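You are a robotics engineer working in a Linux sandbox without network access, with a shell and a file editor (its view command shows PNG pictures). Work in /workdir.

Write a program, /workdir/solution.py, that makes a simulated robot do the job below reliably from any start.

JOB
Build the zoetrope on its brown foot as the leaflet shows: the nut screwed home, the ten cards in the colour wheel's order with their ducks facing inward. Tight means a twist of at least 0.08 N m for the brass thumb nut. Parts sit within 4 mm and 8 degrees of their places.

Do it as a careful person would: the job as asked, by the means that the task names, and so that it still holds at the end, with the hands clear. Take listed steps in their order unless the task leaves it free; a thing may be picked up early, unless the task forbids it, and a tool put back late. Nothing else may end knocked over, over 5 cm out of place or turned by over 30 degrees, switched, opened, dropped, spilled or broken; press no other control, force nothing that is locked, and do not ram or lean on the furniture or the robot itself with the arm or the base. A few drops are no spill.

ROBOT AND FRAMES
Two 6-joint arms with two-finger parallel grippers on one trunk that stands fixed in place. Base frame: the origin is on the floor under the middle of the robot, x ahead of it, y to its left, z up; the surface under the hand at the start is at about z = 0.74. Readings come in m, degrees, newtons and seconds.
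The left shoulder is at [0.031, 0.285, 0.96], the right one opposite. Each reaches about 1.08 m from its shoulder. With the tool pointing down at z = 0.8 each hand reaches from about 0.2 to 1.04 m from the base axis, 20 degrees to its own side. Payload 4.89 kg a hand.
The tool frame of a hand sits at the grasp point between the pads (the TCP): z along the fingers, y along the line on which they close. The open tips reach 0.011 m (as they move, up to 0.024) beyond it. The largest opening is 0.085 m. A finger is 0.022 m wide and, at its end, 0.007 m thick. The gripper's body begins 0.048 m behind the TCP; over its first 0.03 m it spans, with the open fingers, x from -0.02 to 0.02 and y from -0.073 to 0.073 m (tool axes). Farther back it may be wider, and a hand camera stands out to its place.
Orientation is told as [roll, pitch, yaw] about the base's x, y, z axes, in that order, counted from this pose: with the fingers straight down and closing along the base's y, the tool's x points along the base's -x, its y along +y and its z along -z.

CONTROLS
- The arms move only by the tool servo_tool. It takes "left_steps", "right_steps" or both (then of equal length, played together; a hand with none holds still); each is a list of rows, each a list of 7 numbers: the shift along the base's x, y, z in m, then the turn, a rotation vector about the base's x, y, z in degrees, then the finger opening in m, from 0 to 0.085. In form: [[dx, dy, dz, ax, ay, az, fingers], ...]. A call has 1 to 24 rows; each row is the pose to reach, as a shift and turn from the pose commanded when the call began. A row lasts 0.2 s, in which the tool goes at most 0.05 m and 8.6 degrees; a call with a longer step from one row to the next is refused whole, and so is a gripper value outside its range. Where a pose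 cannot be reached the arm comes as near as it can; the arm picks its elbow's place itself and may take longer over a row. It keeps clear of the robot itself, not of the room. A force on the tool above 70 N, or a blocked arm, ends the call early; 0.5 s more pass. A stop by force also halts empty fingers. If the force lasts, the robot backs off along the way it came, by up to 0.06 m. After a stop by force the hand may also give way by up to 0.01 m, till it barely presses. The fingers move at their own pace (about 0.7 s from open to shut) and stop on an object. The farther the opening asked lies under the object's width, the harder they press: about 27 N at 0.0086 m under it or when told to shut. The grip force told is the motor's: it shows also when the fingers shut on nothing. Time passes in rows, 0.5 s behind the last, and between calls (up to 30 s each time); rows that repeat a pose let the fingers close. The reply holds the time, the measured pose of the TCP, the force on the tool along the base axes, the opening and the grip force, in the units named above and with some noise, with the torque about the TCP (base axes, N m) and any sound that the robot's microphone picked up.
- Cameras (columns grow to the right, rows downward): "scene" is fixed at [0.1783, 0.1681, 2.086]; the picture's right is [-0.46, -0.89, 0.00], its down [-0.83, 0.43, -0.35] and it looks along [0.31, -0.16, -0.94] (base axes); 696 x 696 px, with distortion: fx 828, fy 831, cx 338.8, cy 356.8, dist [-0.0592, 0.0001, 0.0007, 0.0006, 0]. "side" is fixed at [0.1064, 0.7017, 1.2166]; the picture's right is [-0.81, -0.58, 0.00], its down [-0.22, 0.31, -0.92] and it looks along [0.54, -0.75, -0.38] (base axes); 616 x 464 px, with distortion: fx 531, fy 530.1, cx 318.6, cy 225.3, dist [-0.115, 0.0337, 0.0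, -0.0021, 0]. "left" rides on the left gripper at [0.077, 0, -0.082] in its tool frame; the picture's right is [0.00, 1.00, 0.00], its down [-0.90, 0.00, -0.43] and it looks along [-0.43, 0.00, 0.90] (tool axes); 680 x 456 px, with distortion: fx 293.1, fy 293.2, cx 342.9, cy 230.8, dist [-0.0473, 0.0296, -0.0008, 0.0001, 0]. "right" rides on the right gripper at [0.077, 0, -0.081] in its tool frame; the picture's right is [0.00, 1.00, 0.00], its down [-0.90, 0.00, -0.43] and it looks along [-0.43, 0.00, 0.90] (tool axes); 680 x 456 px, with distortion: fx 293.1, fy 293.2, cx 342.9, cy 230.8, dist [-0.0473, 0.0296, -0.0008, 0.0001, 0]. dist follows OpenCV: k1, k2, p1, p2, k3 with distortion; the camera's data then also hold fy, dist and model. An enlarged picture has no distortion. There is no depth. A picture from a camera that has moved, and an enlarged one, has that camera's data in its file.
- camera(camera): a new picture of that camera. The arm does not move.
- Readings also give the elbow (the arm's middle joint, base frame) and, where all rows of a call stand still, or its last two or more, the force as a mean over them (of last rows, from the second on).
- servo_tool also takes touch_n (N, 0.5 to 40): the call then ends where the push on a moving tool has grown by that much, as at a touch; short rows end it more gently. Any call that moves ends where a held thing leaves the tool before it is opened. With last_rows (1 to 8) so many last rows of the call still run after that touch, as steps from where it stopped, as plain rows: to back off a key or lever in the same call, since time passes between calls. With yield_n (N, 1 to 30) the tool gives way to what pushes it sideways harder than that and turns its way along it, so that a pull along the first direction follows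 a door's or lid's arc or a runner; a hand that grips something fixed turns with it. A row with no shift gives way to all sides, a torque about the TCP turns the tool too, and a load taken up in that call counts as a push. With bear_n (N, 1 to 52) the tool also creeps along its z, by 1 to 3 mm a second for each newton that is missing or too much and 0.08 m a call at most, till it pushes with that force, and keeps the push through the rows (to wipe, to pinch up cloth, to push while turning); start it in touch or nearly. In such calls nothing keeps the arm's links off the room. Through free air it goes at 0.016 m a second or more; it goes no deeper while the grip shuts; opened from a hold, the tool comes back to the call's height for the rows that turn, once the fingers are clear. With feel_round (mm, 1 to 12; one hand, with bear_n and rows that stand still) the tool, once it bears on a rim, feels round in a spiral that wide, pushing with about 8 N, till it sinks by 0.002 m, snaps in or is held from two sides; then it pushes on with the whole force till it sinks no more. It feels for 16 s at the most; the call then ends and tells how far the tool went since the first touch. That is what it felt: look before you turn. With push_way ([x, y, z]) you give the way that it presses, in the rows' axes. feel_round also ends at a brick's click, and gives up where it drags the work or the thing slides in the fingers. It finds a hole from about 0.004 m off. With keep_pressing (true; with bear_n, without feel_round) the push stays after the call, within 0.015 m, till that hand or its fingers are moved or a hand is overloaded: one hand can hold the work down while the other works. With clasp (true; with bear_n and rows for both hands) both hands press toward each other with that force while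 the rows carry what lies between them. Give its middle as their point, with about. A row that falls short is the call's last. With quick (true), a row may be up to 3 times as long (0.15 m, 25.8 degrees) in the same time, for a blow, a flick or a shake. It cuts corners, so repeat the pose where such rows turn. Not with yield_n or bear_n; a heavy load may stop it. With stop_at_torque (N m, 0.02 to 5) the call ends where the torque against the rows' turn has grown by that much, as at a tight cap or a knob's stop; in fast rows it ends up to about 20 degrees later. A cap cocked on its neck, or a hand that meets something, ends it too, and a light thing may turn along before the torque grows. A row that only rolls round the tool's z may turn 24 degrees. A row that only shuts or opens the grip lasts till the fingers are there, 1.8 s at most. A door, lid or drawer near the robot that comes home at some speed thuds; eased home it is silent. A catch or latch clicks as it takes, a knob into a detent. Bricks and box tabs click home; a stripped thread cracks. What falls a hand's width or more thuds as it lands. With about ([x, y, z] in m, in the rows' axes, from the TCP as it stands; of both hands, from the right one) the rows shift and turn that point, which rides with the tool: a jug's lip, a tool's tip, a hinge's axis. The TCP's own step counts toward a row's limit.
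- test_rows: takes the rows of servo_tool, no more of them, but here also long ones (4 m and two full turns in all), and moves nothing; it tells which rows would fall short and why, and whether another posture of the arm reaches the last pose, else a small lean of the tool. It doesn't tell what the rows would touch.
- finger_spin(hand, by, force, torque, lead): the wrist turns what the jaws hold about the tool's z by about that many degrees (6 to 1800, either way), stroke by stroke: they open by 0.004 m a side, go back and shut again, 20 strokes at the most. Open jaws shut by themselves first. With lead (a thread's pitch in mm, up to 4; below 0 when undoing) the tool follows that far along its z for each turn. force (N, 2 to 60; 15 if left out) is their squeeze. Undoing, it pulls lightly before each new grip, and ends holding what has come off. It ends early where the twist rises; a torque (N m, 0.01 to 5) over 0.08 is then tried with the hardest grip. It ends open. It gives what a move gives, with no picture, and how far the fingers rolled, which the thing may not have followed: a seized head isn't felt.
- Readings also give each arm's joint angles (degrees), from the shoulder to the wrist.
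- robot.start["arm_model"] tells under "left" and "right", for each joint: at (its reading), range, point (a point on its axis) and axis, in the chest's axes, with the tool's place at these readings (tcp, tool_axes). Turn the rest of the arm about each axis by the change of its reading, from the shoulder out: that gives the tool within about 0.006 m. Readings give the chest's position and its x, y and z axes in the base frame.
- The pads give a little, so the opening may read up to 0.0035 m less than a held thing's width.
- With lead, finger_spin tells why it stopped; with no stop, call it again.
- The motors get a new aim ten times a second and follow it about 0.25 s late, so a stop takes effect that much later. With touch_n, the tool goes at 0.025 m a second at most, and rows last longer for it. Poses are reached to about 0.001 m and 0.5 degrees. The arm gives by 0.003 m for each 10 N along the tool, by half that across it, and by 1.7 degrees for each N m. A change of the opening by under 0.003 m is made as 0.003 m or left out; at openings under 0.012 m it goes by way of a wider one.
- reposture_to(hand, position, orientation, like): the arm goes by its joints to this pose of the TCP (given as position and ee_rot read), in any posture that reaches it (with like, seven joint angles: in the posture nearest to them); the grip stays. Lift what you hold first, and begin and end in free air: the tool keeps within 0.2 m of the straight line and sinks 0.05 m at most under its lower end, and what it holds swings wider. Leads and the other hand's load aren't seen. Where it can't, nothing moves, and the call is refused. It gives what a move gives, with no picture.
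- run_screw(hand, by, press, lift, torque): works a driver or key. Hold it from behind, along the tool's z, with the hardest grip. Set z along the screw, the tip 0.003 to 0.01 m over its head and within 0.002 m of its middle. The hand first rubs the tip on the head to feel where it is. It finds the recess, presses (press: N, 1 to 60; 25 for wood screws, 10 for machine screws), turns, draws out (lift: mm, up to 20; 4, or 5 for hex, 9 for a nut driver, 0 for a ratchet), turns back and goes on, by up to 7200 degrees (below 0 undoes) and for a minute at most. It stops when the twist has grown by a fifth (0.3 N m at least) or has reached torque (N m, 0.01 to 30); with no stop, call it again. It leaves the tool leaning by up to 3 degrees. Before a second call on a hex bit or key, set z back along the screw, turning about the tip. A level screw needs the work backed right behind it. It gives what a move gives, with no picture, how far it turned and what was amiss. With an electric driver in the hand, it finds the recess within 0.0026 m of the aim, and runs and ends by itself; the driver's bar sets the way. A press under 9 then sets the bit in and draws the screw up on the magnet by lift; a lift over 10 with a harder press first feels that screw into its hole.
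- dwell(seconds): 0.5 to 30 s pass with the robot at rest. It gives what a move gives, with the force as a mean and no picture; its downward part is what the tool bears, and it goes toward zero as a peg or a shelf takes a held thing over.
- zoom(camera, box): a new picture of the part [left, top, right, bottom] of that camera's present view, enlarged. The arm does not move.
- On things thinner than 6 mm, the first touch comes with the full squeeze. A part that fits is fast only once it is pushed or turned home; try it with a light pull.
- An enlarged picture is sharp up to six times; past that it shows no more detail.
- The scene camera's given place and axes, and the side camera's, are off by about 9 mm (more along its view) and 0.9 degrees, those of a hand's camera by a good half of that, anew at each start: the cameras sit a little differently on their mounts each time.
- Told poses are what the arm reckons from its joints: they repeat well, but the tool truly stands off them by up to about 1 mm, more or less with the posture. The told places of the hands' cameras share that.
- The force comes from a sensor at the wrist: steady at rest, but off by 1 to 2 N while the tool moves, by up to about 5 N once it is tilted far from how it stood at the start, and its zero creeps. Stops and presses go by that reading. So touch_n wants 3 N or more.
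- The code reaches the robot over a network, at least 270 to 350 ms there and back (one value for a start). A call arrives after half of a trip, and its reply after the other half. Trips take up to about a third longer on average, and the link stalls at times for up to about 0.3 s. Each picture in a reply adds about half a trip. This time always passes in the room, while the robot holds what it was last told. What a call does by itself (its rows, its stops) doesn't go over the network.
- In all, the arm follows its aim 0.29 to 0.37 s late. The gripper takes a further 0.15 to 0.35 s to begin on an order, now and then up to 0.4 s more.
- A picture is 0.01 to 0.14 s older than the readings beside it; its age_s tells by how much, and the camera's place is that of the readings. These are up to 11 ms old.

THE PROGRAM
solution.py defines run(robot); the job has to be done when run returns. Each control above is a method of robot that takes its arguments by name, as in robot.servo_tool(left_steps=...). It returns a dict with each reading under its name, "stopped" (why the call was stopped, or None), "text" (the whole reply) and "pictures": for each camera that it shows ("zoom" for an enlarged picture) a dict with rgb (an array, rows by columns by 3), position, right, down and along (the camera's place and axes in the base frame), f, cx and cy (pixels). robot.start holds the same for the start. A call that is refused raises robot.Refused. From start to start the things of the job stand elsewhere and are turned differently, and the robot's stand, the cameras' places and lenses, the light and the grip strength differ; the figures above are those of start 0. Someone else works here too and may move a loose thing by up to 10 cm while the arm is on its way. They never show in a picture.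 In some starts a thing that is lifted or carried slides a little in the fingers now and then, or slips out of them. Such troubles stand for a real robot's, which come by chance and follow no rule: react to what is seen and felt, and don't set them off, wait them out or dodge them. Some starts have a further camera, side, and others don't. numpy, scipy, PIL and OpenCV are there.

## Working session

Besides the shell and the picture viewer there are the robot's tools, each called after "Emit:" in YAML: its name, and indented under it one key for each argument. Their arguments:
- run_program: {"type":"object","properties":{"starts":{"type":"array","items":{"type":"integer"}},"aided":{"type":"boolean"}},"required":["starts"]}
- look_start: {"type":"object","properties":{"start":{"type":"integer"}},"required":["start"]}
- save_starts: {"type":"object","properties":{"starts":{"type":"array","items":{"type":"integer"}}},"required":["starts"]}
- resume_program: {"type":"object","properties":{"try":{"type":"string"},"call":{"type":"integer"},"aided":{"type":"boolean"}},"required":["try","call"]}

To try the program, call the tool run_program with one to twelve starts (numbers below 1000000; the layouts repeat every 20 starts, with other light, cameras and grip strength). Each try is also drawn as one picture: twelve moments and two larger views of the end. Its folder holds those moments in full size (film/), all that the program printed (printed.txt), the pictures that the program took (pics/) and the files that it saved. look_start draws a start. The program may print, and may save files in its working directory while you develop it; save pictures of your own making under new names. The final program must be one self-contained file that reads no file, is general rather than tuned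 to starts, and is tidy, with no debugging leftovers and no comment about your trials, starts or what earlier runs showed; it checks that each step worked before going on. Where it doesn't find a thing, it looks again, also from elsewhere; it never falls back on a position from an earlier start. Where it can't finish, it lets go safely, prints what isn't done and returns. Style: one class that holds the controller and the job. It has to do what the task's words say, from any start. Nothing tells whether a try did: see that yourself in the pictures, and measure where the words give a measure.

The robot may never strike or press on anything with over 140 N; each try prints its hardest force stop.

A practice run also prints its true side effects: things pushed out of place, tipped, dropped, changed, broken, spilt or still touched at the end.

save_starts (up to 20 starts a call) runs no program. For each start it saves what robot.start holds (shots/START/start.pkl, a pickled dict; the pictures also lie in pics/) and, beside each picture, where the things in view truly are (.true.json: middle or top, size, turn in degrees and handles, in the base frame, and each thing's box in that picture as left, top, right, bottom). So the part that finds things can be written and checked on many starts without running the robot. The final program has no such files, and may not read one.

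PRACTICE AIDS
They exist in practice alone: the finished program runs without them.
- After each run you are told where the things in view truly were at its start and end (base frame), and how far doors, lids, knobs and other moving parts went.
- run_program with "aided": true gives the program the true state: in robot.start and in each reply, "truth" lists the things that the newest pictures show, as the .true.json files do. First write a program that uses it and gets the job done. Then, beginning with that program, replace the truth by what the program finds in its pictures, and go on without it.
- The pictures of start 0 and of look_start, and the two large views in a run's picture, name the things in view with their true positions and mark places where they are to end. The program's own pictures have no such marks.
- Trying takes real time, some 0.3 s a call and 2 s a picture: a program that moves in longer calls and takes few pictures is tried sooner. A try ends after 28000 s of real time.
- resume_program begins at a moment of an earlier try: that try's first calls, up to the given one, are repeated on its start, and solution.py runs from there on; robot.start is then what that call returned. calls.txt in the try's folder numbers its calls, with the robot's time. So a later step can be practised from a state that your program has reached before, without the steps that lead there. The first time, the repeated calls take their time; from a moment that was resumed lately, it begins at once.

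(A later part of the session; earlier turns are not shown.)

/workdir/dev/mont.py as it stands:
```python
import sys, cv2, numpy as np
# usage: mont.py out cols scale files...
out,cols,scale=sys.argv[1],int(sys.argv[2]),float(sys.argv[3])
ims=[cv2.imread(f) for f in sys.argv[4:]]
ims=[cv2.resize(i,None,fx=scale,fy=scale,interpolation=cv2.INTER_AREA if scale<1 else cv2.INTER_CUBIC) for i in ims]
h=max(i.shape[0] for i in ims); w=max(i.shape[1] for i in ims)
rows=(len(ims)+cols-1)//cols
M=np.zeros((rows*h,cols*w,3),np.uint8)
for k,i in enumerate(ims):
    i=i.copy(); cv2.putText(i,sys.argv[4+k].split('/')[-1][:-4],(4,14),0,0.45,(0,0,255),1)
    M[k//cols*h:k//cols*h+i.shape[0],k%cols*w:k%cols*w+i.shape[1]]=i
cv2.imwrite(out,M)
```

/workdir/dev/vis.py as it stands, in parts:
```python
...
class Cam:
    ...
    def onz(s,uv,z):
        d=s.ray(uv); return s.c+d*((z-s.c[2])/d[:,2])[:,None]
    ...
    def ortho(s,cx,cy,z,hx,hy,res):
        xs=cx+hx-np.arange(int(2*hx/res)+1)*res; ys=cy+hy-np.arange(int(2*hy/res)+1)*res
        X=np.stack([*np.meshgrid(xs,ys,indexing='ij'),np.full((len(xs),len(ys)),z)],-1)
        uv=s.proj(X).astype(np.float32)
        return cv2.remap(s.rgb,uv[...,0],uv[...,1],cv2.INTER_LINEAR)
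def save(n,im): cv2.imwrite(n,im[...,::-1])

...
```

```bash
cd /workdir; cat > dev/t10.py <<'E'
import sys,pickle; sys.path.insert(0,'dev')
from vis import *
C=pickle.load(open('dev/C.pkl','rb'))
# montage coordinates picked in 023 (idx 9) and 024 (idx 10), 025 (11)
def show(i,pts,zs):
    for z in zs:
        W=C[i].onz(pts,z); d=W[:,:2]-ctr
        print(i,z,'r',(np.linalg.norm(d,axis=1)*1000).round(2),'a',np.degrees(np.arctan2(d[:,1],d[:,0])).round(1))
h=C[11].onz([[341,250],[307,250],[376,250],[229,246],[454,246],[341,137],[341,354]],0.796); print(h); ctr=h[0,:2]
show(9,[[403,37],[396,105],[388,166],[384,234]],(0.772,0.774,0.776,0.778))
show(10,[[299,281],[302,247],[305,216],[308,182]],(0.772,0.774,0.776,0.778))
print(C[9].onz([[384,243]],0.762),C[10].onz([[313,150]],0.762),C[10].onz([[313,150]],0.764),C[10].onz([[313,150]],0.760))
# spindle
for z in(0.857,): print('tip',C[22].onz([[353,287],[328,287],[379,287]],z))
for z in(0.838,0.840,0.842,0.844): print('shoulder',C[22].onz([[353,180],[306,180],[400,180]],z))
print('thread',C[22].onz([[315,272],[391,272]],0.854))
for z in(0.766,0.768,0.770,0.772): print('foot',C[23].onz([[344,218],[198,170],[490,170],[344,57]],z))
print('bead',C[25].onz([[353,232],[302,232],[405,232],[220,230],[486,230]],0.770))
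print('nut',C[26].onz([[344,221],[314,221],[374,221],[224,214],[462,214]],0.770))
print('band',C[13].onz([[340,228],[340,242]],0.780),C[13].onz([[340,170]],0.756))
print('card',C[17].onz([[194,407],[516,407],[194,426],[516,426]],0.832))
im=C[7].ortho(*ctr,0.774,0.085,0.085,0.00017); a=C[9].ortho(ctr[0]-0.06,ctr[1],0.774,0.025,0.04,0.00008); b=C[10].ortho(ctr[0]+0.06,ctr[1],0.774,0.025,0.04,0.00008)
save('dev/m.jpg',np.vstack([a,b]))
E
python3 dev/t10.py
```

```text
[[0.5242 0.1733 0.796 ]
 [0.5242 0.1691 0.796 ]
 [0.5242 0.1777 0.796 ]
 [0.5238 0.1594 0.796 ]
 [0.5237 0.1873 0.796 ]
 [0.5103 0.1732 0.796 ]
 [0.5382 0.1734 0.796 ]]
9 0.772 r [78.52 71.93 65.75 58.62] a [174.9 175.  175.2 174.9]
9 0.774 r [78.09 71.57 65.47 58.43] a [174.9 175.  175.2 175. ]
9 0.776 r [77.65 71.22 65.19 58.24] a [175.  175.1 175.3 175.1]
9 0.778 r [77.22 70.86 64.91 58.04] a [175.  175.1 175.3 175.1]
10 0.772 r [77.96 70.92 64.68 58.03] a [-4.9 -4.9 -4.9 -4.9]
10 0.774 r [76.49 69.53 63.36 56.79] a [-4.9 -5.  -5.  -5. ]
10 0.776 r [75.01 68.14 62.05 55.56] a [-5. -5. -5. -5.]
10 0.778 r [73.53 66.74 60.73 54.32] a [-5.  -5.1 -5.1 -5.1]
[[0.4659 0.1789 0.762 ]] [[0.5818 0.169  0.762 ]] [[0.5806 0.169  0.764 ]] [[0.5829 0.169  0.76  ]]
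tip [[ 0.6204 -0.0147  0.857 ]
 [ 0.6204 -0.0167  0.857 ]
 [ 0.6203 -0.0126  0.857 ]]
shoulder [[ 0.6253 -0.0147  0.838 ]
 [ 0.6253 -0.0189  0.838 ]
 [ 0.6252 -0.0105  0.838 ]]
shoulder [[ 0.6236 -0.0147  0.84  ]
 [ 0.6236 -0.0189  0.84  ]
 [ 0.6236 -0.0105  0.84  ]]
shoulder [[ 0.622  -0.0147  0.842 ]
 [ 0.622  -0.0188  0.842 ]
 [ 0.622  -0.0106  0.842 ]]
shoulder [[ 0.6204 -0.0147  0.844 ]
 [ 0.6204 -0.0188  0.844 ]
 [ 0.6203 -0.0107  0.844 ]]
thread [[ 0.6216 -0.0178  0.854 ]
 [ 0.6215 -0.0116  0.854 ]]
foot [[ 0.6289 -0.0148  0.766 ]
 [ 0.609  -0.0693  0.766 ]
 [ 0.6084  0.0393  0.766 ]
 [ 0.5667 -0.0151  0.766 ]]
foot [[ 0.6279 -0.0148  0.768 ]
 [ 0.6081 -0.0688  0.768 ]
 [ 0.6076  0.0388  0.768 ]
 [ 0.5663 -0.0151  0.768 ]]
foot [[ 0.6268 -0.0148  0.77  ]
 [ 0.6072 -0.0682  0.77  ]
 [ 0.6067  0.0382  0.77  ]
 [ 0.5659 -0.0151  0.77  ]]
foot [[ 0.6257 -0.0148  0.772 ]
 [ 0.6063 -0.0677  0.772 ]
 [ 0.6058  0.0377  0.772 ]
 [ 0.5654 -0.0151  0.772 ]]
bead [[ 0.7301 -0.0396  0.77  ]
 [ 0.7301 -0.0439  0.77  ]
 [ 0.7301 -0.0353  0.77  ]
 [ 0.7299 -0.0506  0.77  ]
 [ 0.7299 -0.0286  0.77  ]]
nut [[ 0.8245 -0.0114  0.77  ]
 [ 0.8245 -0.0147  0.77  ]
 [ 0.8245 -0.0082  0.77  ]
 [ 0.8234 -0.0246  0.77  ]
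 [ 0.8233  0.0013  0.77  ]]
band [[0.7165 0.3314 0.78  ]
 [0.7189 0.3314 0.78  ]] [[0.7165 0.3316 0.756 ]]
card [[ 0.5789 -0.2675  0.832 ]
 [ 0.5789 -0.2317  0.832 ]
 [ 0.5814 -0.2676  0.832 ]
 [ 0.5813 -0.2316  0.832 ]]
```

View /workdir/dev/m.jpg

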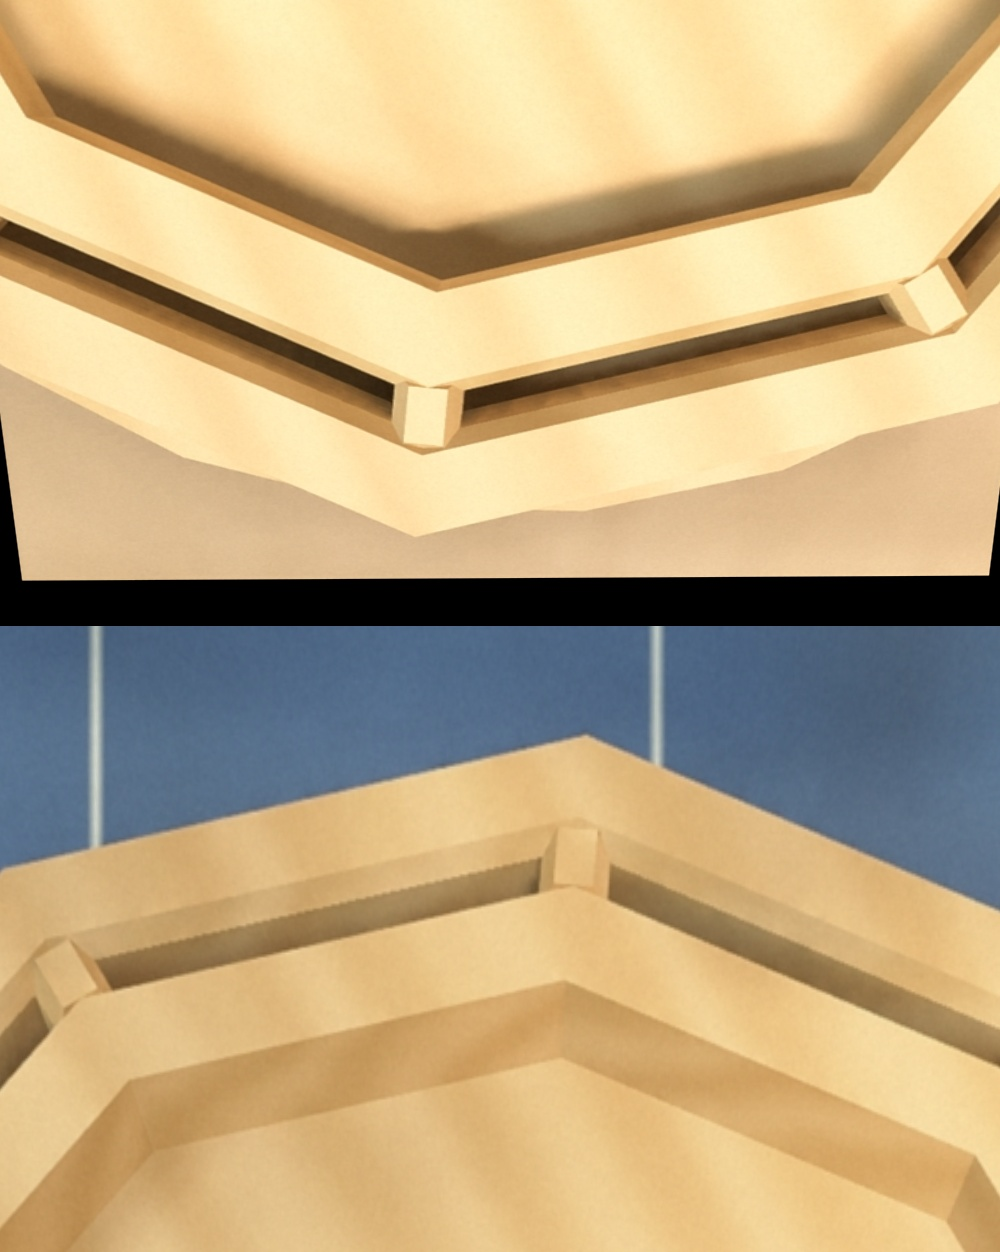

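```bash
cd /workdir; cat > dev/base2.py <<'E'
import numpy as np, pickle, time
from scipy.spatial.transform import Rotation as Rot
np.set_printoptions(precision=4,suppress=True,linewidth=170)
R0=np.diag([-1.,1,-1])
def rpy(r,p,y): return Rot.from_euler('xyz',[r,p,y],degrees=True).as_matrix()@R0
class B:
    def __init__(s,robot):
        s.r=robot; s.last=robot.start; s.log=[]; s.t0=time.time()
        s.open={h:min(0.085,s.last[h+'_grip_width']) for h in('left','right')}
    def pose(s,h): return np.array(s.last[h+'_position']),np.array(s.last[h+'_ee_rot'])
    def call(s,name,**k):
        r=getattr(s.r,name)(**k)
        if 'left_position' in r: s.last=r
        return r
    def say(s,h,tag=''):
        l=s.last; print(tag,l['time_s'],l[h+'_position'],l[h+'_ee_rot'],'F',l[h+'_wrist_force'],'T',l[h+'_ft_torque'],'w',l[h+'_grip_width'],l[h+'_finger_force'],l['stopped'] or '',[x for x in l['text'].split('\n') if not x.startswith(('left','right','chest','time_s','truth'))])
    def move(s,h,p=None,e=None,g=None,step=0.04,hold=0,**k):
        p0,e0=s.pose(h); Ra=rpy(*e0)
        p=p0 if p is None else np.array(p,float); e=e0 if e is None else np.array(e,float)
        if g is not None: s.open[h]=g
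        n=int(max(1,np.ceil(np.linalg.norm(p-p0)/step),np.ceil(np.linalg.norm(e-e0)/8.2)))
        W=[(p0+(p-p0)*i/n,rpy(*(e0+(e-e0)*i/n))) for i in range(n+1)]; W+=[W[-1]]*hold
        while len(W)>1:
            rows=[[*(q-W[0][0]),*Rot.from_matrix(R@W[0][1].T).as_rotvec(degrees=True),s.open[h]] for q,R in W[1:21]]; W=W[20:]
            r=s.call('servo_tool',**{h+'_steps':[[float(x) for x in w] for w in rows]},**k)
            if r['stopped']: break
        return r
    def rel(s,h,d,g=None,n=1,hold=0,**k):
        if g is not None: s.open[h]=g
        rows=[[*(np.array(d,float)*(i+1)/n),0,0,0,s.open[h]] for i in range(n)]; rows+=[rows[-1]]*hold
        return s.call('servo_tool',**{h+'_steps':[[float(x) for x in w] for w in rows]},**k)
    def exact(s,h,p,e,**k):
        s.move(h,p,e,hold=1,**k); s.move(h,p,e,hold=1)
    def zoom(s,h,X=None,zoom=1,tag=''):
        if X is None: box=[0,0,680,456]
        else:
            p,e=s.pose(h); R=rpy(*e); c=p+R@[0.077,0,-0.082]; A=np.array([[0,1,0],[-.9014,0,-.433],[-.433,0,.9014]])@R.T
            v=A@(np.array(X)-c); u=343+293*v[0]/v[2]; w=231+293*v[1]/v[2]
            a,b=340/zoom,228/zoom; u=np.clip(u,a,680-a); w=np.clip(w,b,456-b); box=[int(u-a),int(w-b),int(u+a),int(w+b)]
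        r=s.call('zoom',camera=h,box=box); P=r['pictures']['zoom']
        s.log.append((tag,h,P,{k:v for k,v in s.last.items() if k not in('pictures','text')})); s.truth=r.get('truth'); return P
    def side(s,X,zoom=5,cam='side'):
        P=s.P0[cam]; v=np.array([P['right'],P['down'],P['along']])@(np.array(X)-P['position']); u=P['cx']+P['f']*v[0]/v[2]; w=P['cy']+P['f']*v[1]/v[2]
        H,W=P['rgb'].shape[:2]; a,b=W/2/zoom,H/2/zoom; u=np.clip(u,a,W-a); w=np.clip(w,b,H-b)
        r=s.call('zoom',camera=cam,box=[int(u-a),int(w-b),int(u+a),int(w+b)]); s.truth=r.get('truth')
    def tell(s,name):
        print('   truth',[(t['centre'],t['yaw'],t['tilt'],t['foot_top_z']) for t in s.truth or [] if name in t['name']])
    def save(s): pickle.dump(s.log,open('log.pkl','wb')); print('real',time.time()-s.t0)
B.P0=pickle.load(open('/workdir/shots/0/start.pkl','rb'))['pictures']
E
cat > solution.py <<'E'
import sys
sys.path.insert(0,'/workdir/dev')
from base2 import *
def run(robot):
    b=B(robot); h='right'
    b.move('left',[0.5,0.35,1.0])
    b.move(h,[0.55,-0.11,0.95],[0,0,0]); b.move(h,[0.6,-0.1,0.93],[0,0,0],hold=2); b.say(h)
    for d in ([0.0003,0,0],[0.0003,0,0],[0,0.0003,0],[0,-0.0003,0],[0,0,0.0003],[0,0,0],[0.001,0,0],[-0.001,0,0],[0,0,-0.01],[0,0,-0.01],[0,0,-0.02],[0,0,0.04]):
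        b.rel(h,d,hold=1); b.say(h,str(d))
    b.move(h,[0.74,0.15,0.93],[0,0,0])
    for g in (0.0,0.022,0.04,0.085):
        b.move(h,[0.72,0.15,0.795],[0,0,0],g=g,hold=4); b.say(h,'g'); b.rel(h,[0,0,-0.035],n=12,touch_n=4); b.say(h,'touch'); b.call('dwell',seconds=0.5); b.say(h,'rest'); b.rel(h,[0,0,0.02])
    b.move(h,[0.73,0.1,0.9],g=0.04); b.move(h,[0.73,-0.04,0.9])
    # bead
    b.exact(h,[0.7305,-0.0393,0.81],[0,0,0]); b.exact(h,[0.7305,-0.0393,0.7855],[0,0,0]); b.say(h,'at bead'); b.zoom(h,[0.73,-0.04,0.77],3)
    b.rel(h,[0,0,0],g=0.014,hold=3); b.say(h,'grip')
    b.move(h,[0.73,-0.04,0.9]); b.exact(h,[0.6205,-0.0143,0.892],[0,0,0]); b.say(h,'over'); b.zoom(h); b.zoom(h,[0.62,-0.015,0.868],5); b.tell('bead'); b.side([0.62,-0.015,0.89],3); b.tell('bead')
    b.rel(h,[0,0,-0.03],n=12,touch_n=5); b.say(h,'in'); b.zoom(h,[0.62,-0.015,0.84],3)
    b.rel(h,[0,0,-0.06],n=12,touch_n=5); b.say(h,'down'); b.side([0.62,-0.015,0.82],3); b.tell('bead')
    b.rel(h,[0,0,0.002]); b.rel(h,[0,0,0],g=0.04,hold=2); b.say(h,'open'); b.move(h,[0.62,-0.015,0.92]); b.side([0.62,-0.015,0.80],5); b.tell('bead')
    b.move(h,[0.6,-0.3,0.98])
    # disc
    h='left'; b.move(h,[0.524,0.173,0.9],[0,0,0],g=0.05); b.exact(h,[0.524,0.173,0.795],[0,0,0]); b.rel(h,[0,0,0],g=0.0,hold=4); b.say(h,'grip disc')
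    b.move(h,[0.524,0.173,0.91]); b.exact(h,[0.6197,-0.0143,0.905],[0,0,0]); b.say(h,'over'); b.zoom(h); b.zoom(h,[0.62,-0.015,0.905],5); b.side([0.62,-0.015,0.87],3); b.tell('disc')
    b.rel(h,[0,0,-0.04],n=16,touch_n=5); b.say(h,'in');b.rel(h,[0,0,-0.05],n=16,touch_n=5); b.say(h,'down');  b.side([0.62,-0.015,0.82],3); b.tell('disc')
    b.rel(h,[0,0,0],g=0.05,hold=2); b.move(h,[0.62,-0.015,0.92]); b.zoom(h); b.tell('disc'); b.move(h,[0.55,0.3,0.98]); b.side([0.62,-0.015,0.82],5); b.tell('disc')
    b.save()
E
```

```text
(no output)
```

Emit:
run_program:
  starts: [0]
  aided: true

```text
start 0: the program ran to its end; ended at 112 s after 73 calls; force stops 0; side effects: none; picture: runs/005_start0/film.png
truly, at the start (base frame, m): bearing bead middle [0.73, -0.04, 0.763], turned -109.0 degrees; drum disc middle [0.524, 0.173, 0.776], turned 31.0 degrees; picture card middle [0.73, -0.19, 0.796], turned -90.0 degrees; picture card middle [0.58, -0.31, 0.796], turned -90.0 degrees; picture card middle [0.73, -0.31, 0.796], turned -90.0 degrees; picture card middle [0.58, -0.19, 0.796], turned -90.0 degrees; picture card middle [0.655, -0.28, 0.796], turned -90.0 degrees; picture card middle [0.655, -0.16, 0.796], turned -90.0 degrees; picture card middle [0.73, -0.25, 0.796], turned -90.0 degrees; picture card middle [0.58, -0.25, 0.796], turned -90.0 degrees; picture card middle [0.655, -0.22, 0.796], turned -90.0 degrees; picture card middle [0.655, -0.34, 0.796], turned -90.0 degrees; drum band middle [0.791, 0.331, 0.768], turned -8.0 degrees; thick washer middle [0.786, -0.201, 0.76], turned -75.0 degrees; brass thumb nut middle [0.824, -0.012, 0.763], turned -144.0 degrees; zoetrope foot middle [0.62, -0.015, 0.807], turned -90.0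 degrees
truly, at the end (base frame, m): bearing bead middle [0.62, -0.015, 0.789], turned -91.0 degrees; drum disc middle [0.62, -0.015, 0.816], turned 23.0 degrees; picture card middle [0.73, -0.19, 0.796], turned -90.0 degrees; picture card middle [0.58, -0.31, 0.796], turned -90.0 degrees; picture card middle [0.73, -0.31, 0.796], turned -90.0 degrees; picture card middle [0.58, -0.19, 0.796], turned -90.0 degrees; picture card middle [0.655, -0.28, 0.796], turned -90.0 degrees; picture card middle [0.655, -0.16, 0.796], turned -90.0 degrees; picture card middle [0.73, -0.25, 0.796], turned -90.0 degrees; picture card middle [0.58, -0.25, 0.796], turned -90.0 degrees; picture card middle [0.655, -0.22, 0.796], turned -90.0 degrees; picture card middle [0.655, -0.34, 0.796], turned -90.0 degrees; drum band middle [0.791, 0.331, 0.768], turned -8.0 degrees; thick washer middle [0.786, -0.201, 0.76], turned -75.0 degrees; brass thumb nut middle [0.824, -0.012, 0.763], turned -144.0 degrees; zoetrope board middle [0.68, -0.015, 0.756], turned -90.0 degrees
4, 0.87], -114.0, 0, [0.863, 0.877])]
in 74.9 [0.6207, -0.0145, 0.8731] [-0.2, 0.1, -0.2] F [-0.6, 0.1, 0.7] T [-0.12, -0.06, 0.01] w 0.0204 15.7 stopped in row 10 (right hand): the force on the tool changed by as much as was asked; the commanded pose now lies on the row's line, as far along as the tool got ["stopped in row 10 (right hand): the force on the tool changed by as much as was asked; the commanded pose now lies on the row's line, as far along as the tool got"]
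down 76.7 [0.6207, -0.0146, 0.8729] [-0.2, 0.1, -0.2] F [-0.3, -0.2, 0.2] T [-0.09, -0.03, 0.0] w 0.0204 16.2 stopped in row 3 (right hand): the force on the tool changed by as much as was asked; the commanded pose now lies on the row's line, as far along as the tool got ["stopped in row 3 (right hand): the force on the tool changed by as much as was asked; the commanded pose now lies on the row's line, as far along as the tool got"]
   truth [([0.62, -0.014, 0.852], -114.0, 1, [0.844, 0.859])]
open 80.5 [0.6207, -0.0145, 0.8754] [-0.2, 0.1, -0.2] F [-0.3, 0.4, 0.4] T [-0.08, -0.03, 0.0] w 0.0399 0.0  []
   truth [([0.62, -0.015, 0.789], -91.0, 0, [0.782, 0.796])]
grip disc 93.0 [0.5248, 0.1732, 0.7952] [-0.1, -0.1, 0.0] F [1.0, 0.3, 1.2] T [-0.01, 0.13, 0.0] w 0.026 26.7  []
over 98.2 [0.6201, -0.0141, 0.9055] [0.0, 0.1, 0.0] F [0.8, 0.4, -0.8] T [-0.06, 0.11, 0.02] w 0.026 27.1  []
   truth [([0.619, -0.014, 0.886], 24.0, 0, [0.866, 0.906])]
in 102.7 [0.6197, -0.0142, 0.8845] [0.0, 0.1, 0.0] F [0.8, 0.5, 1.5] T [-0.1, 0.11, 0.0] w 0.026 26.7 stopped in row 11 (left hand): the force on the tool changed by as much as was asked; the commanded pose now lies on the row's line, as far along as the tool got ["stopped in row 11 (left hand): the force on the tool changed by as much as was asked; the commanded pose now lies on the row's line, as far along as the tool got"]
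down 104.1 [0.6198, -0.0142, 0.8845] [0.0, 0.1, 0.0] F [0.5, 0.4, 2.0] T [-0.05, 0.07, 0.01] w 0.026 26.8 stopped in row 3 (left hand): the force on the tool changed by as much as was asked; the commanded pose now lies on the row's line, as far along as the tool got ["stopped in row 3 (left hand): the force on the tool changed by as much as was asked; the commanded pose now lies on the row's line, as far along as the tool got"]
   truth [([0.619, -0.014, 0.865], 23.0, 0, [0.845, 0.885])]
   truth [([0.62, -0.015, 0.816], 23.0, 0, [0.796, 0.836])]
   truth [([0.62, -0.015, 0.816], 23.0, 0, [0.796, 0.836])]
real 79.89539337158203
```

```bash
cd /workdir; cut -c1-200 runs/005_start0/printed.txt | head -40; python3 dev/mont.py dev/m.jpg 4 0.75 runs/005_start0/pics/*zoom.png
```

```text
 6.1 [0.6, -0.1007, 0.9299] [0.1, 0.0, -0.1] F [-0.5, 0.5, -0.8] T [-0.1, -0.07, -0.01] w 0.0852 0.1  []
[0.0003, 0, 0] 7.5 [0.5999, -0.1007, 0.9299] [0.1, 0.0, -0.1] F [-0.5, 0.6, -0.6] T [-0.1, -0.07, 0.0] w 0.0852 0.1  []
[0.0003, 0, 0] 8.9 [0.6009, -0.1012, 0.93] [0.1, 0.0, -0.1] F [-0.2, 0.2, -0.1] T [-0.05, -0.03, 0.0] w 0.0852 0.0  []
[0, 0.0003, 0] 10.2 [0.6013, -0.1002, 0.9299] [0.1, 0.0, -0.1] F [-0.1, 0.0, 0.0] T [-0.02, -0.01, 0.0] w 0.0852 0.0  []
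[0, -0.0003, 0] 11.6 [0.6007, -0.1011, 0.93] [0.1, 0.0, -0.1] F [-0.3, -0.3, -0.4] T [0.03, -0.03, 0.0] w 0.0852 0.0  []
[0, 0, 0.0003] 13.0 [0.6007, -0.1011, 0.9299] [0.1, 0.0, -0.1] F [0.0, -0.3, -0.4] T [0.03, 0.0, 0.0] w 0.0852 0.1  []
[0, 0, 0] 14.3 [0.6007, -0.1011, 0.93] [0.1, 0.0, -0.1] F [-0.3, -0.3, -0.3] T [0.04, -0.04, 0.0] w 0.0852 0.0  []
[0.001, 0, 0] 15.7 [0.6022, -0.1008, 0.931] [0.1, 0.0, -0.1] F [0.0, -0.5, -0.3] T [0.06, 0.01, 0.01] w 0.0852 0.1  []
[-0.001, 0, 0] 17.1 [0.6006, -0.1011, 0.931] [0.1, 0.0, -0.1] F [0.1, 0.1, -0.2] T [-0.03, 0.02, 0.0] w 0.0852 0.0  []
[0, 0, -0.01] 18.4 [0.6008, -0.1011, 0.9207] [0.1, 0.0, -0.1] F [-0.5, -0.1, -0.6] T [0.0, -0.06, 0.02] w 0.0852 0.0  []
[0, 0, -0.01] 19.8 [0.6008, -0.1011, 0.911] [0.1, 0.0, -0.1] F [-0.3, 0.5, 0.2] T [-0.08, -0.02, 0.01] w 0.0852 0.1  []
[0, 0, -0.02] 21.1 [0.6006, -0.1012, 0.8906] [0.1, 0.0, -0.1] F [0.3, 0.1, 0.3] T [-0.02, 0.04, 0.0] w 0.0852 0.1  []
[0, 0, 0.04] 22.5 [0.6006, -0.1008, 0.9305] [0.1, 0.0, -0.1] F [0.3, 0.6, -0.6] T [-0.1, 0.05, 0.0] w 0.0852 0.0  []
g 27.6 [0.7202, 0.1503, 0.7941] [0.2, -0.1, -0.1] F [-0.8, 0.3, -0.1] T [-0.05, -0.1, 0.01] w 0.0 21.8  []
touch 30.0 [0.7203, 0.1504, 0.7804] [0.2, -0.1, -0.1] F [-0.2, 0.1, 0.2] T [-0.06, 0.03, 0.0] w 0.0 16.9 stopped in row 8 (right hand): the force on the tool changed by as much as was asked; the comma
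rest 31.3 [0.7203, 0.1504, 0.7805] [0.2, -0.1, -0.1] F [-0.2, 0.3, -0.2] T [-0.07, -0.02, 0.0] w 0.0 21.8  []
g 34.4 [0.7205, 0.1491, 0.7957] [-0.3, 0.1, -0.1] F [-0.5, 0.6, -0.1] T [-0.09, -0.05, 0.0] w 0.0219 0.1  []
touch 36.7 [0.7207, 0.1492, 0.7807] [-0.3, 0.1, -0.1] F [-0.4, -1.2, 1.4] T [0.08, 0.01, 0.01] w 0.0219 0.0 stopped in row 8 (right hand): the force on the tool changed by as much as was asked; the co
rest 38.0 [0.7207, 0.1494, 0.7807] [-0.3, 0.1, -0.1] F [0.0, -0.9, 0.5] T [0.09, 0.01, 0.01] w 0.0219 0.0  []
g 41.2 [0.7203, 0.1502, 0.795] [0.2, -0.1, -0.1] F [0.4, -0.1, -0.5] T [0.01, 0.07, 0.0] w 0.0399 0.2  []
touch 43.5 [0.7202, 0.1506, 0.7791] [0.1, -0.1, -0.1] F [-0.1, 0.0, 0.8] T [-0.02, 0.02, 0.02] w 0.0399 0.4 stopped in row 8 (right hand): the force on the tool changed by as much as was asked; the co
rest 44.8 [0.7202, 0.1506, 0.7792] [0.2, -0.1, -0.1] F [-0.1, -0.3, 0.2] T [0.02, 0.0, 0.01] w 0.0399 0.1  []
g 48.0 [0.7197, 0.1496, 0.795] [0.2, -0.1, -0.1] F [0.3, 1.1, -0.1] T [-0.16, 0.06, 0.01] w 0.0848 0.1  []
touch 51.1 [0.7199, 0.1497, 0.7672] [0.1, 0.0, -0.1] F [-0.3, 0.2, 0.9] T [-0.04, -0.05, 0.02] w 0.0848 0.8 stopped in row 12 (right hand): the force on the tool changed by as much as was asked; the c
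rest 52.5 [0.7199, 0.1496, 0.7673] [0.1, -0.1, -0.1] F [-0.3, 0.2, 0.3] T [-0.04, -0.04, 0.01] w 0.0848 0.4  []
at bead 63.0 [0.7304, -0.0394, 0.7854] [-0.3, 0.2, -0.1] F [-0.5, 0.7, 0.3] T [-0.1, -0.05, 0.01] w 0.0405 0.1  []
grip 65.8 [0.7305, -0.0394, 0.7854] [-0.3, 0.2, -0.1] F [-0.5, 0.6, 0.1] T [-0.09, -0.06, 0.01] w 0.0204 16.1  []
over 70.5 [0.6205, -0.0146, 0.892] [-0.2, 0.1, -0.2] F [-0.1, 0.9, -0.2] T [-0.13, -0.01, 0.0] w 0.0204 15.9  []
   truth [([0.62, -0.014, 0.87], -114.0, 0, [0.863, 0.877])]
   truth [([0.62, -0.014, 0.87], -114.0, 0, [0.863, 0.877])]
in 74.9 [0.6207, -0.0145, 0.8731] [-0.2, 0.1, -0.2] F [-0.6, 0.1, 0.7] T [-0.12, -0.06, 0.01] w 0.0204 15.7 stopped in row 10 (right hand): the force on the tool changed by as much as was asked; the c
down 76.7 [0.6207, -0.0146, 0.8729] [-0.2, 0.1, -0.2] F [-0.3, -0.2, 0.2] T [-0.09, -0.03, 0.0] w 0.0204 16.2 stopped in row 3 (right hand): the force on the tool changed by as much as was asked; the 
   truth [([0.62, -0.014, 0.852], -114.0, 1, [0.844, 0.859])]
open 80.5 [0.6207, -0.0145, 0.8754] [-0.2, 0.1, -0.2] F [-0.3, 0.4, 0.4] T [-0.08, -0.03, 0.0] w 0.0399 0.0  []
   truth [([0.62, -0.015, 0.789], -91.0, 0, [0.782, 0.796])]
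grip disc 93.0 [0.5248, 0.1732, 0.7952] [-0.1, -0.1, 0.0] F [1.0, 0.3, 1.2] T [-0.01, 0.13, 0.0] w 0.026 26.7  []
over 98.2 [0.6201, -0.0141, 0.9055] [0.0, 0.1, 0.0] F [0.8, 0.4, -0.8] T [-0.06, 0.11, 0.02] w 0.026 27.1  []
   truth [([0.619, -0.014, 0.886], 24.0, 0, [0.866, 0.906])]
in 102.7 [0.6197, -0.0142, 0.8845] [0.0, 0.1, 0.0] F [0.8, 0.5, 1.5] T [-0.1, 0.11, 0.0] w 0.026 26.7 stopped in row 11 (left hand): the force on the tool changed by as much as was asked; the commande
down 104.1 [0.6198, -0.0142, 0.8845] [0.0, 0.1, 0.0] F [0.5, 0.4, 2.0] T [-0.05, 0.07, 0.01] w 0.026 26.8 stopped in row 3 (left hand): the force on the tool changed by as much as was asked; the comma
```

View /workdir/dev/m.jpg

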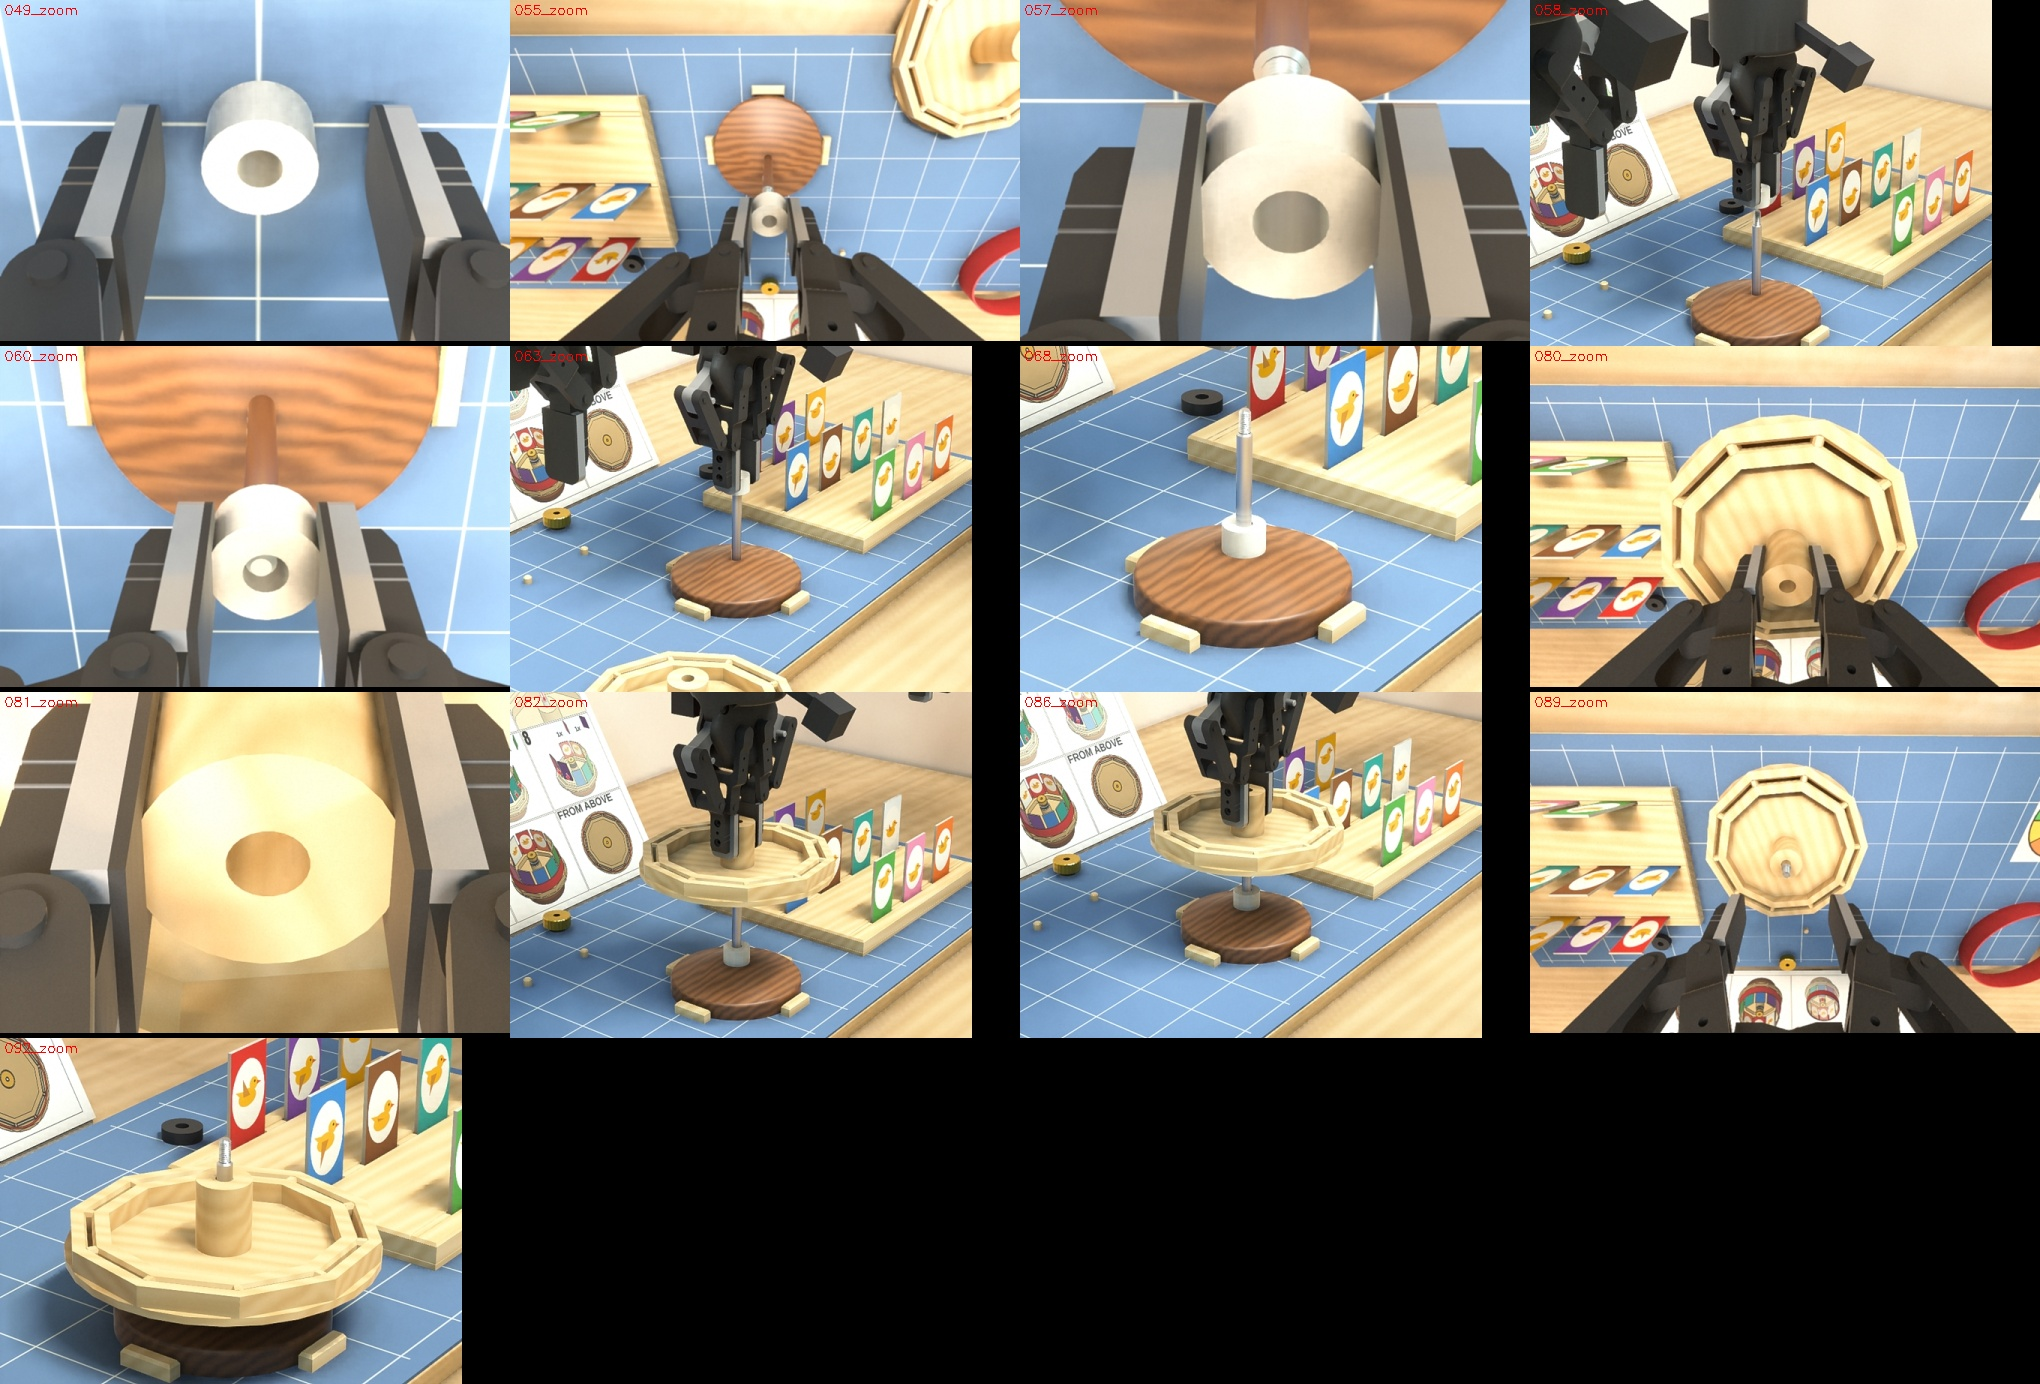

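```bash
cd /workdir; tail -3 runs/005_start0/calls.txt; cat > solution.py <<'E'
import sys
sys.path.insert(0,'/workdir/dev')
from base2 import *
def run(robot):
    b=B(robot); h='right'
    b.move(h,[0.786,-0.201,0.9],[0,0,0],g=0.04); b.exact(h,[0.7865,-0.2005,0.7825],[0,0,0]); b.side([0.786,-0.2,0.85],2.5); b.zoom(h,[0.786,-0.2,0.76],3); b.rel(h,[0,0,0],g=0.0,hold=3); b.say(h,'grip washer')
    b.move(h,[0.786,-0.201,0.9]); b.exact(h,[0.6212,-0.0143,0.888],[0,0,0]); b.zoom(h,[0.62,-0.015,0.868],5); b.tell('washer')
    b.rel(h,[0,0,-0.03],n=12,touch_n=4); b.say(h,'in')
    b.rel(h,[0,0,0],n=2,bear_n=6,feel_round=2); b.say(h,'feel'); b.zoom(h,[0.62,-0.015,0.844],5); b.tell('washer')
    b.rel(h,[0,0,-0.01],n=5,touch_n=4); b.say(h,'down')
    b.rel(h,[0,0,0],g=0.04,hold=2); b.move(h,[0.62,-0.015,0.9]); b.zoom(h,[0.62,-0.015,0.844],5); b.tell('washer')
    b.move(h,[0.824,-0.012,0.9]); b.exact(h,[0.8250,-0.011,0.7845],[0,0,0]); b.rel(h,[0,0,0],g=0.0,hold=3); b.say(h,'grip nut')
    b.move(h,[0.824,-0.012,0.9]); b.exact(h,[0.6205,-0.0143,0.892],[0,0,0]); b.zoom(h,[0.62,-0.015,0.868],5); b.tell('nut')
    b.rel(h,[0,0,-0.02],n=12,touch_n=4); b.say(h,'in'); b.zoom(h,[0.62,-0.015,0.86],5); b.tell('nut')
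    for k in range(4):
        r=b.call('finger_spin',hand=h,by=1800,force=15,torque=0.12,lead=1.0); b.say(h,'spin'); b.side([0.62,-0.015,0.85],5); b.tell('nut'); b.tell('disc'); b.tell('foot')
        if 'twist' in r['text'] or 'tight' in r['text']: break
    b.move(h,[0.62,-0.015,0.92],g=0.04); b.zoom(h); b.zoom(h,[0.62,-0.015,0.86],5); b.tell('nut'); b.tell('disc')
    b.save()
E
```

```text
71 108.0 s zoom
72 111.1 s servo_tool
73 111.4 s zoom
```

Emit:
resume_program:
  try: "runs/005_start0"
  call: 72
  aided: true

```text
start 0: the program ran to its end; ended at 187 s after 38 calls; force stops 0; side effects: none; picture: runs/006_start0/film.png
truly, at the start (base frame, m): bearing bead middle [0.73, -0.04, 0.763], turned -109.0 degrees; drum disc middle [0.524, 0.173, 0.776], turned 31.0 degrees; picture card middle [0.73, -0.19, 0.796], turned -90.0 degrees; picture card middle [0.58, -0.31, 0.796], turned -90.0 degrees; picture card middle [0.73, -0.31, 0.796], turned -90.0 degrees; picture card middle [0.58, -0.19, 0.796], turned -90.0 degrees; picture card middle [0.655, -0.28, 0.796], turned -90.0 degrees; picture card middle [0.655, -0.16, 0.796], turned -90.0 degrees; picture card middle [0.73, -0.25, 0.796], turned -90.0 degrees; picture card middle [0.58, -0.25, 0.796], turned -90.0 degrees; picture card middle [0.655, -0.22, 0.796], turned -90.0 degrees; picture card middle [0.655, -0.34, 0.796], turned -90.0 degrees; drum band middle [0.791, 0.331, 0.768], turned -8.0 degrees; thick washer middle [0.786, -0.201, 0.76], turned -75.0 degrees; brass thumb nut middle [0.824, -0.012, 0.763], turned -144.0 degrees; zoetrope foot middle [0.62, -0.015, 0.807], turned -90.0 degrees
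truly, at the end (base frame, m): bearing bead middle [0.62, -0.015, 0.789], turned -91.0 degrees; drum disc middle [0.62, -0.015, 0.816], turned 23.0 degrees; picture card middle [0.73, -0.19, 0.796], turned -90.0 degrees; picture card middle [0.58, -0.31, 0.796], turned -90.0 degrees; picture card middle [0.73, -0.31, 0.796], turned -90.0 degrees; picture card middle [0.58, -0.19, 0.796], turned -90.0 degrees; picture card middle [0.655, -0.28, 0.796], turned -90.0 degrees; picture card middle [0.655, -0.16, 0.796], turned -90.0 degrees; picture card middle [0.73, -0.25, 0.796], turned -90.0 degrees; picture card middle [0.58, -0.25, 0.796], turned -90.0 degrees; picture card middle [0.655, -0.22, 0.796], turned -90.0 degrees; picture card middle [0.655, -0.34, 0.796], turned -90.0 degrees; drum band middle [0.791, 0.331, 0.768], turned -8.0 degrees; thick washer middle [0.62, -0.015, 0.84], turned -63.0 degrees; brass thumb nut middle [0.59, -0.005, 0.807], turned -7.0 degrees; zoetrope foot middle [0.62, -0.015, 0.807], turned -90.0 degrees

   truth [([0.62, -0.014, 0.84], -68.0, 0, [0.836, 0.844])]
grip nut 145.0 [0.8255, -0.0106, 0.7837] [-0.3, 0.0, 0.2] F [0.6, 0.2, 0.0] T [-0.03, 0.08, 0.01] w 0.0257 26.5  []
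   truth [([0.619, -0.013, 0.871], -143.0, 1, [0.864, 0.878])]
in 152.9 [0.6203, -0.0137, 0.8852] [0.2, -0.1, 0.2] F [-0.8, 0.5, 0.8] T [-0.07, -0.1, 0.01] w 0.0257 26.6 stopped in row 6 (right hand): the force on the tool changed by as much as was asked; the commanded pose now lies on the row's line, as far along as the tool got ["stopped in row 6 (right hand): the force on the tool changed by as much as was asked; the commanded pose now lies on the row's line, as far along as the tool got"]
   truth [([0.619, -0.013, 0.864], -143.0, 1, [0.857, 0.872])]
spin 175.1 [0.6197, -0.0143, 0.8823] [0.2, -0.2, 49.9] F [-0.1, 0.4, 0.4] T [-0.05, 0.0, 0.0] w 0.0 21.9 the grip shut on nothing ['fingers rolled: 130.0', 'strokes: 2', 'stopped: the grip shut on nothing']
   truth [([0.59, -0.005, 0.807], -7.0, 180, [0.8, 0.814])]
   truth [([0.62, -0.015, 0.816], 23.0, 0, [0.795, 0.837])]
   truth [([0.62, -0.015, 0.807], -90.0, 0, [0.756, 0.857])]
spin 178.1 [0.6197, -0.0143, 0.8823] [0.2, -0.2, 49.9] F [-0.3, 0.3, 0.5] T [-0.04, -0.02, 0.01] w 0.0 21.7 the jaws are shut, and hold nothing ['fingers rolled: 0.0', 'strokes: 0', 'stopped: the jaws are shut, and hold nothing']
   truth [([0.59, -0.005, 0.807], -7.0, 180, [0.8, 0.814])]
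   truth [([0.62, -0.015, 0.816], 23.0, 0, [0.795, 0.837])]
   truth [([0.62, -0.015, 0.807], -90.0, 0, [0.756, 0.857])]
spin 181.0 [0.6197, -0.0143, 0.8823] [0.2, -0.2, 49.9] F [-0.1, 0.3, 0.5] T [-0.05, -0.01, 0.0] w 0.0 21.8 the jaws are shut, and hold nothing ['fingers rolled: 0.0', 'strokes: 0', 'stopped: the jaws are shut, and hold nothing']
   truth [([0.59, -0.005, 0.807], -7.0, 180, [0.8, 0.814])]
   truth [([0.62, -0.015, 0.816], 23.0, 0, [0.795, 0.837])]
   truth [([0.62, -0.015, 0.807], -90.0, 0, [0.756, 0.857])]
spin 184.0 [0.6197, -0.0143, 0.8823] [0.2, -0.2, 49.9] F [-0.2, 0.2, 0.5] T [-0.03, -0.02, 0.01] w 0.0 21.7 the jaws are shut, and hold nothing ['fingers rolled: 0.0', 'strokes: 0', 'stopped: the jaws are shut, and hold nothing']
   truth [([0.59, -0.005, 0.807], -7.0, 180, [0.8, 0.814])]
   truth [([0.62, -0.015, 0.816], 23.0, 0, [0.795, 0.837])]
   truth [([0.62, -0.015, 0.807], -90.0, 0, [0.756, 0.857])]
   truth [([0.59, -0.005, 0.807], -7.0, 180, [0.8, 0.814])]
   truth [([0.62, -0.015, 0.816], 23.0, 0, [0.795, 0.837])]
real 66.5916690826416
```

```bash
cd /workdir; cut -c1-600 runs/006_start0/printed.txt | head -12; python3 dev/mont.py dev/m.jpg 4 0.75 $(ls runs/006_start0/pics/*zoom.png | head -8)
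```

```text
grip washer 119.7 [0.7863, -0.2004, 0.7822] [0.3, -0.2, -0.2] F [0.0, 0.6, 0.4] T [-0.09, 0.02, 0.0] w 0.0245 26.9  []
   truth [([0.621, -0.014, 0.867], -69.0, 1, [0.862, 0.871])]
in 128.4 [0.6205, -0.0145, 0.87] [-0.2, 0.1, -0.3] F [-1.1, 0.0, 0.1] T [-0.08, 0.0, 0.01] w 0.024 26.8 stopped in row 10 (right hand): the force on the tool changed by as much as was asked; the commanded pose now lies on the row's line, as far along as the tool got ["stopped in row 10 (right hand): the force on the tool changed by as much as was asked; the commanded pose now lies on the row's line, as far along as the tool got"]
feel 132.1 [0.6203, -0.0153, 0.8615] [0.2, -0.2, -0.3] F [-1.6, 0.1, 0.2] T [-0.07, -0.06, 0.0] w 0.024 26.7 stopped in row 2 (right hand): it sank and bears again, or is held from two sides; the commanded pose is now the measured one ['the right tool went since the first touch: [-0.0002, -0.0007, -0.0084]', 'stopped in row 2 (right hand): it sank and bears again, or is held from two sides; the commanded pose is now the measured one']
   truth [([0.62, -0.015, 0.84], -68.0, 1, [0.836, 0.844])]
down 134.0 [0.6203, -0.0153, 0.8615] [0.2, -0.2, -0.3] F [-0.9, -0.2, 0.6] T [0.01, -0.09, 0.0] w 0.024 27.1 stopped in row 3 (right hand): the force on the tool changed by as much as was asked; the commanded pose now lies on the row's line, as far along as the tool got ["stopped in row 3 (right hand): the force on the tool changed by as much as was asked; the commanded pose now lies on the row's line, as far along as the tool got"]
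   truth [([0.62, -0.014, 0.84], -68.0, 0, [0.836, 0.844])]
grip nut 145.0 [0.8255, -0.0106, 0.7837] [-0.3, 0.0, 0.2] F [0.6, 0.2, 0.0] T [-0.03, 0.08, 0.01] w 0.0257 26.5  []
   truth [([0.619, -0.013, 0.871], -143.0, 1, [0.864, 0.878])]
in 152.9 [0.6203, -0.0137, 0.8852] [0.2, -0.1, 0.2] F [-0.8, 0.5, 0.8] T [-0.07, -0.1, 0.01] w 0.0257 26.6 stopped in row 6 (right hand): the force on the tool changed by as much as was asked; the commanded pose now lies on the row's line, as far along as the tool got ["stopped in row 6 (right hand): the force on the tool changed by as much as was asked; the commanded pose now lies on the row's line, as far along as the tool got"]
   truth [([0.619, -0.013, 0.864], -143.0, 1, [0.857, 0.872])]
spin 175.1 [0.6197, -0.0143, 0.8823] [0.2, -0.2, 49.9] F [-0.1, 0.4, 0.4] T [-0.05, 0.0, 0.0] w 0.0 21.9 the grip shut on nothing ['fingers rolled: 130.0', 'strokes: 2', 'stopped: the grip shut on nothing']
```

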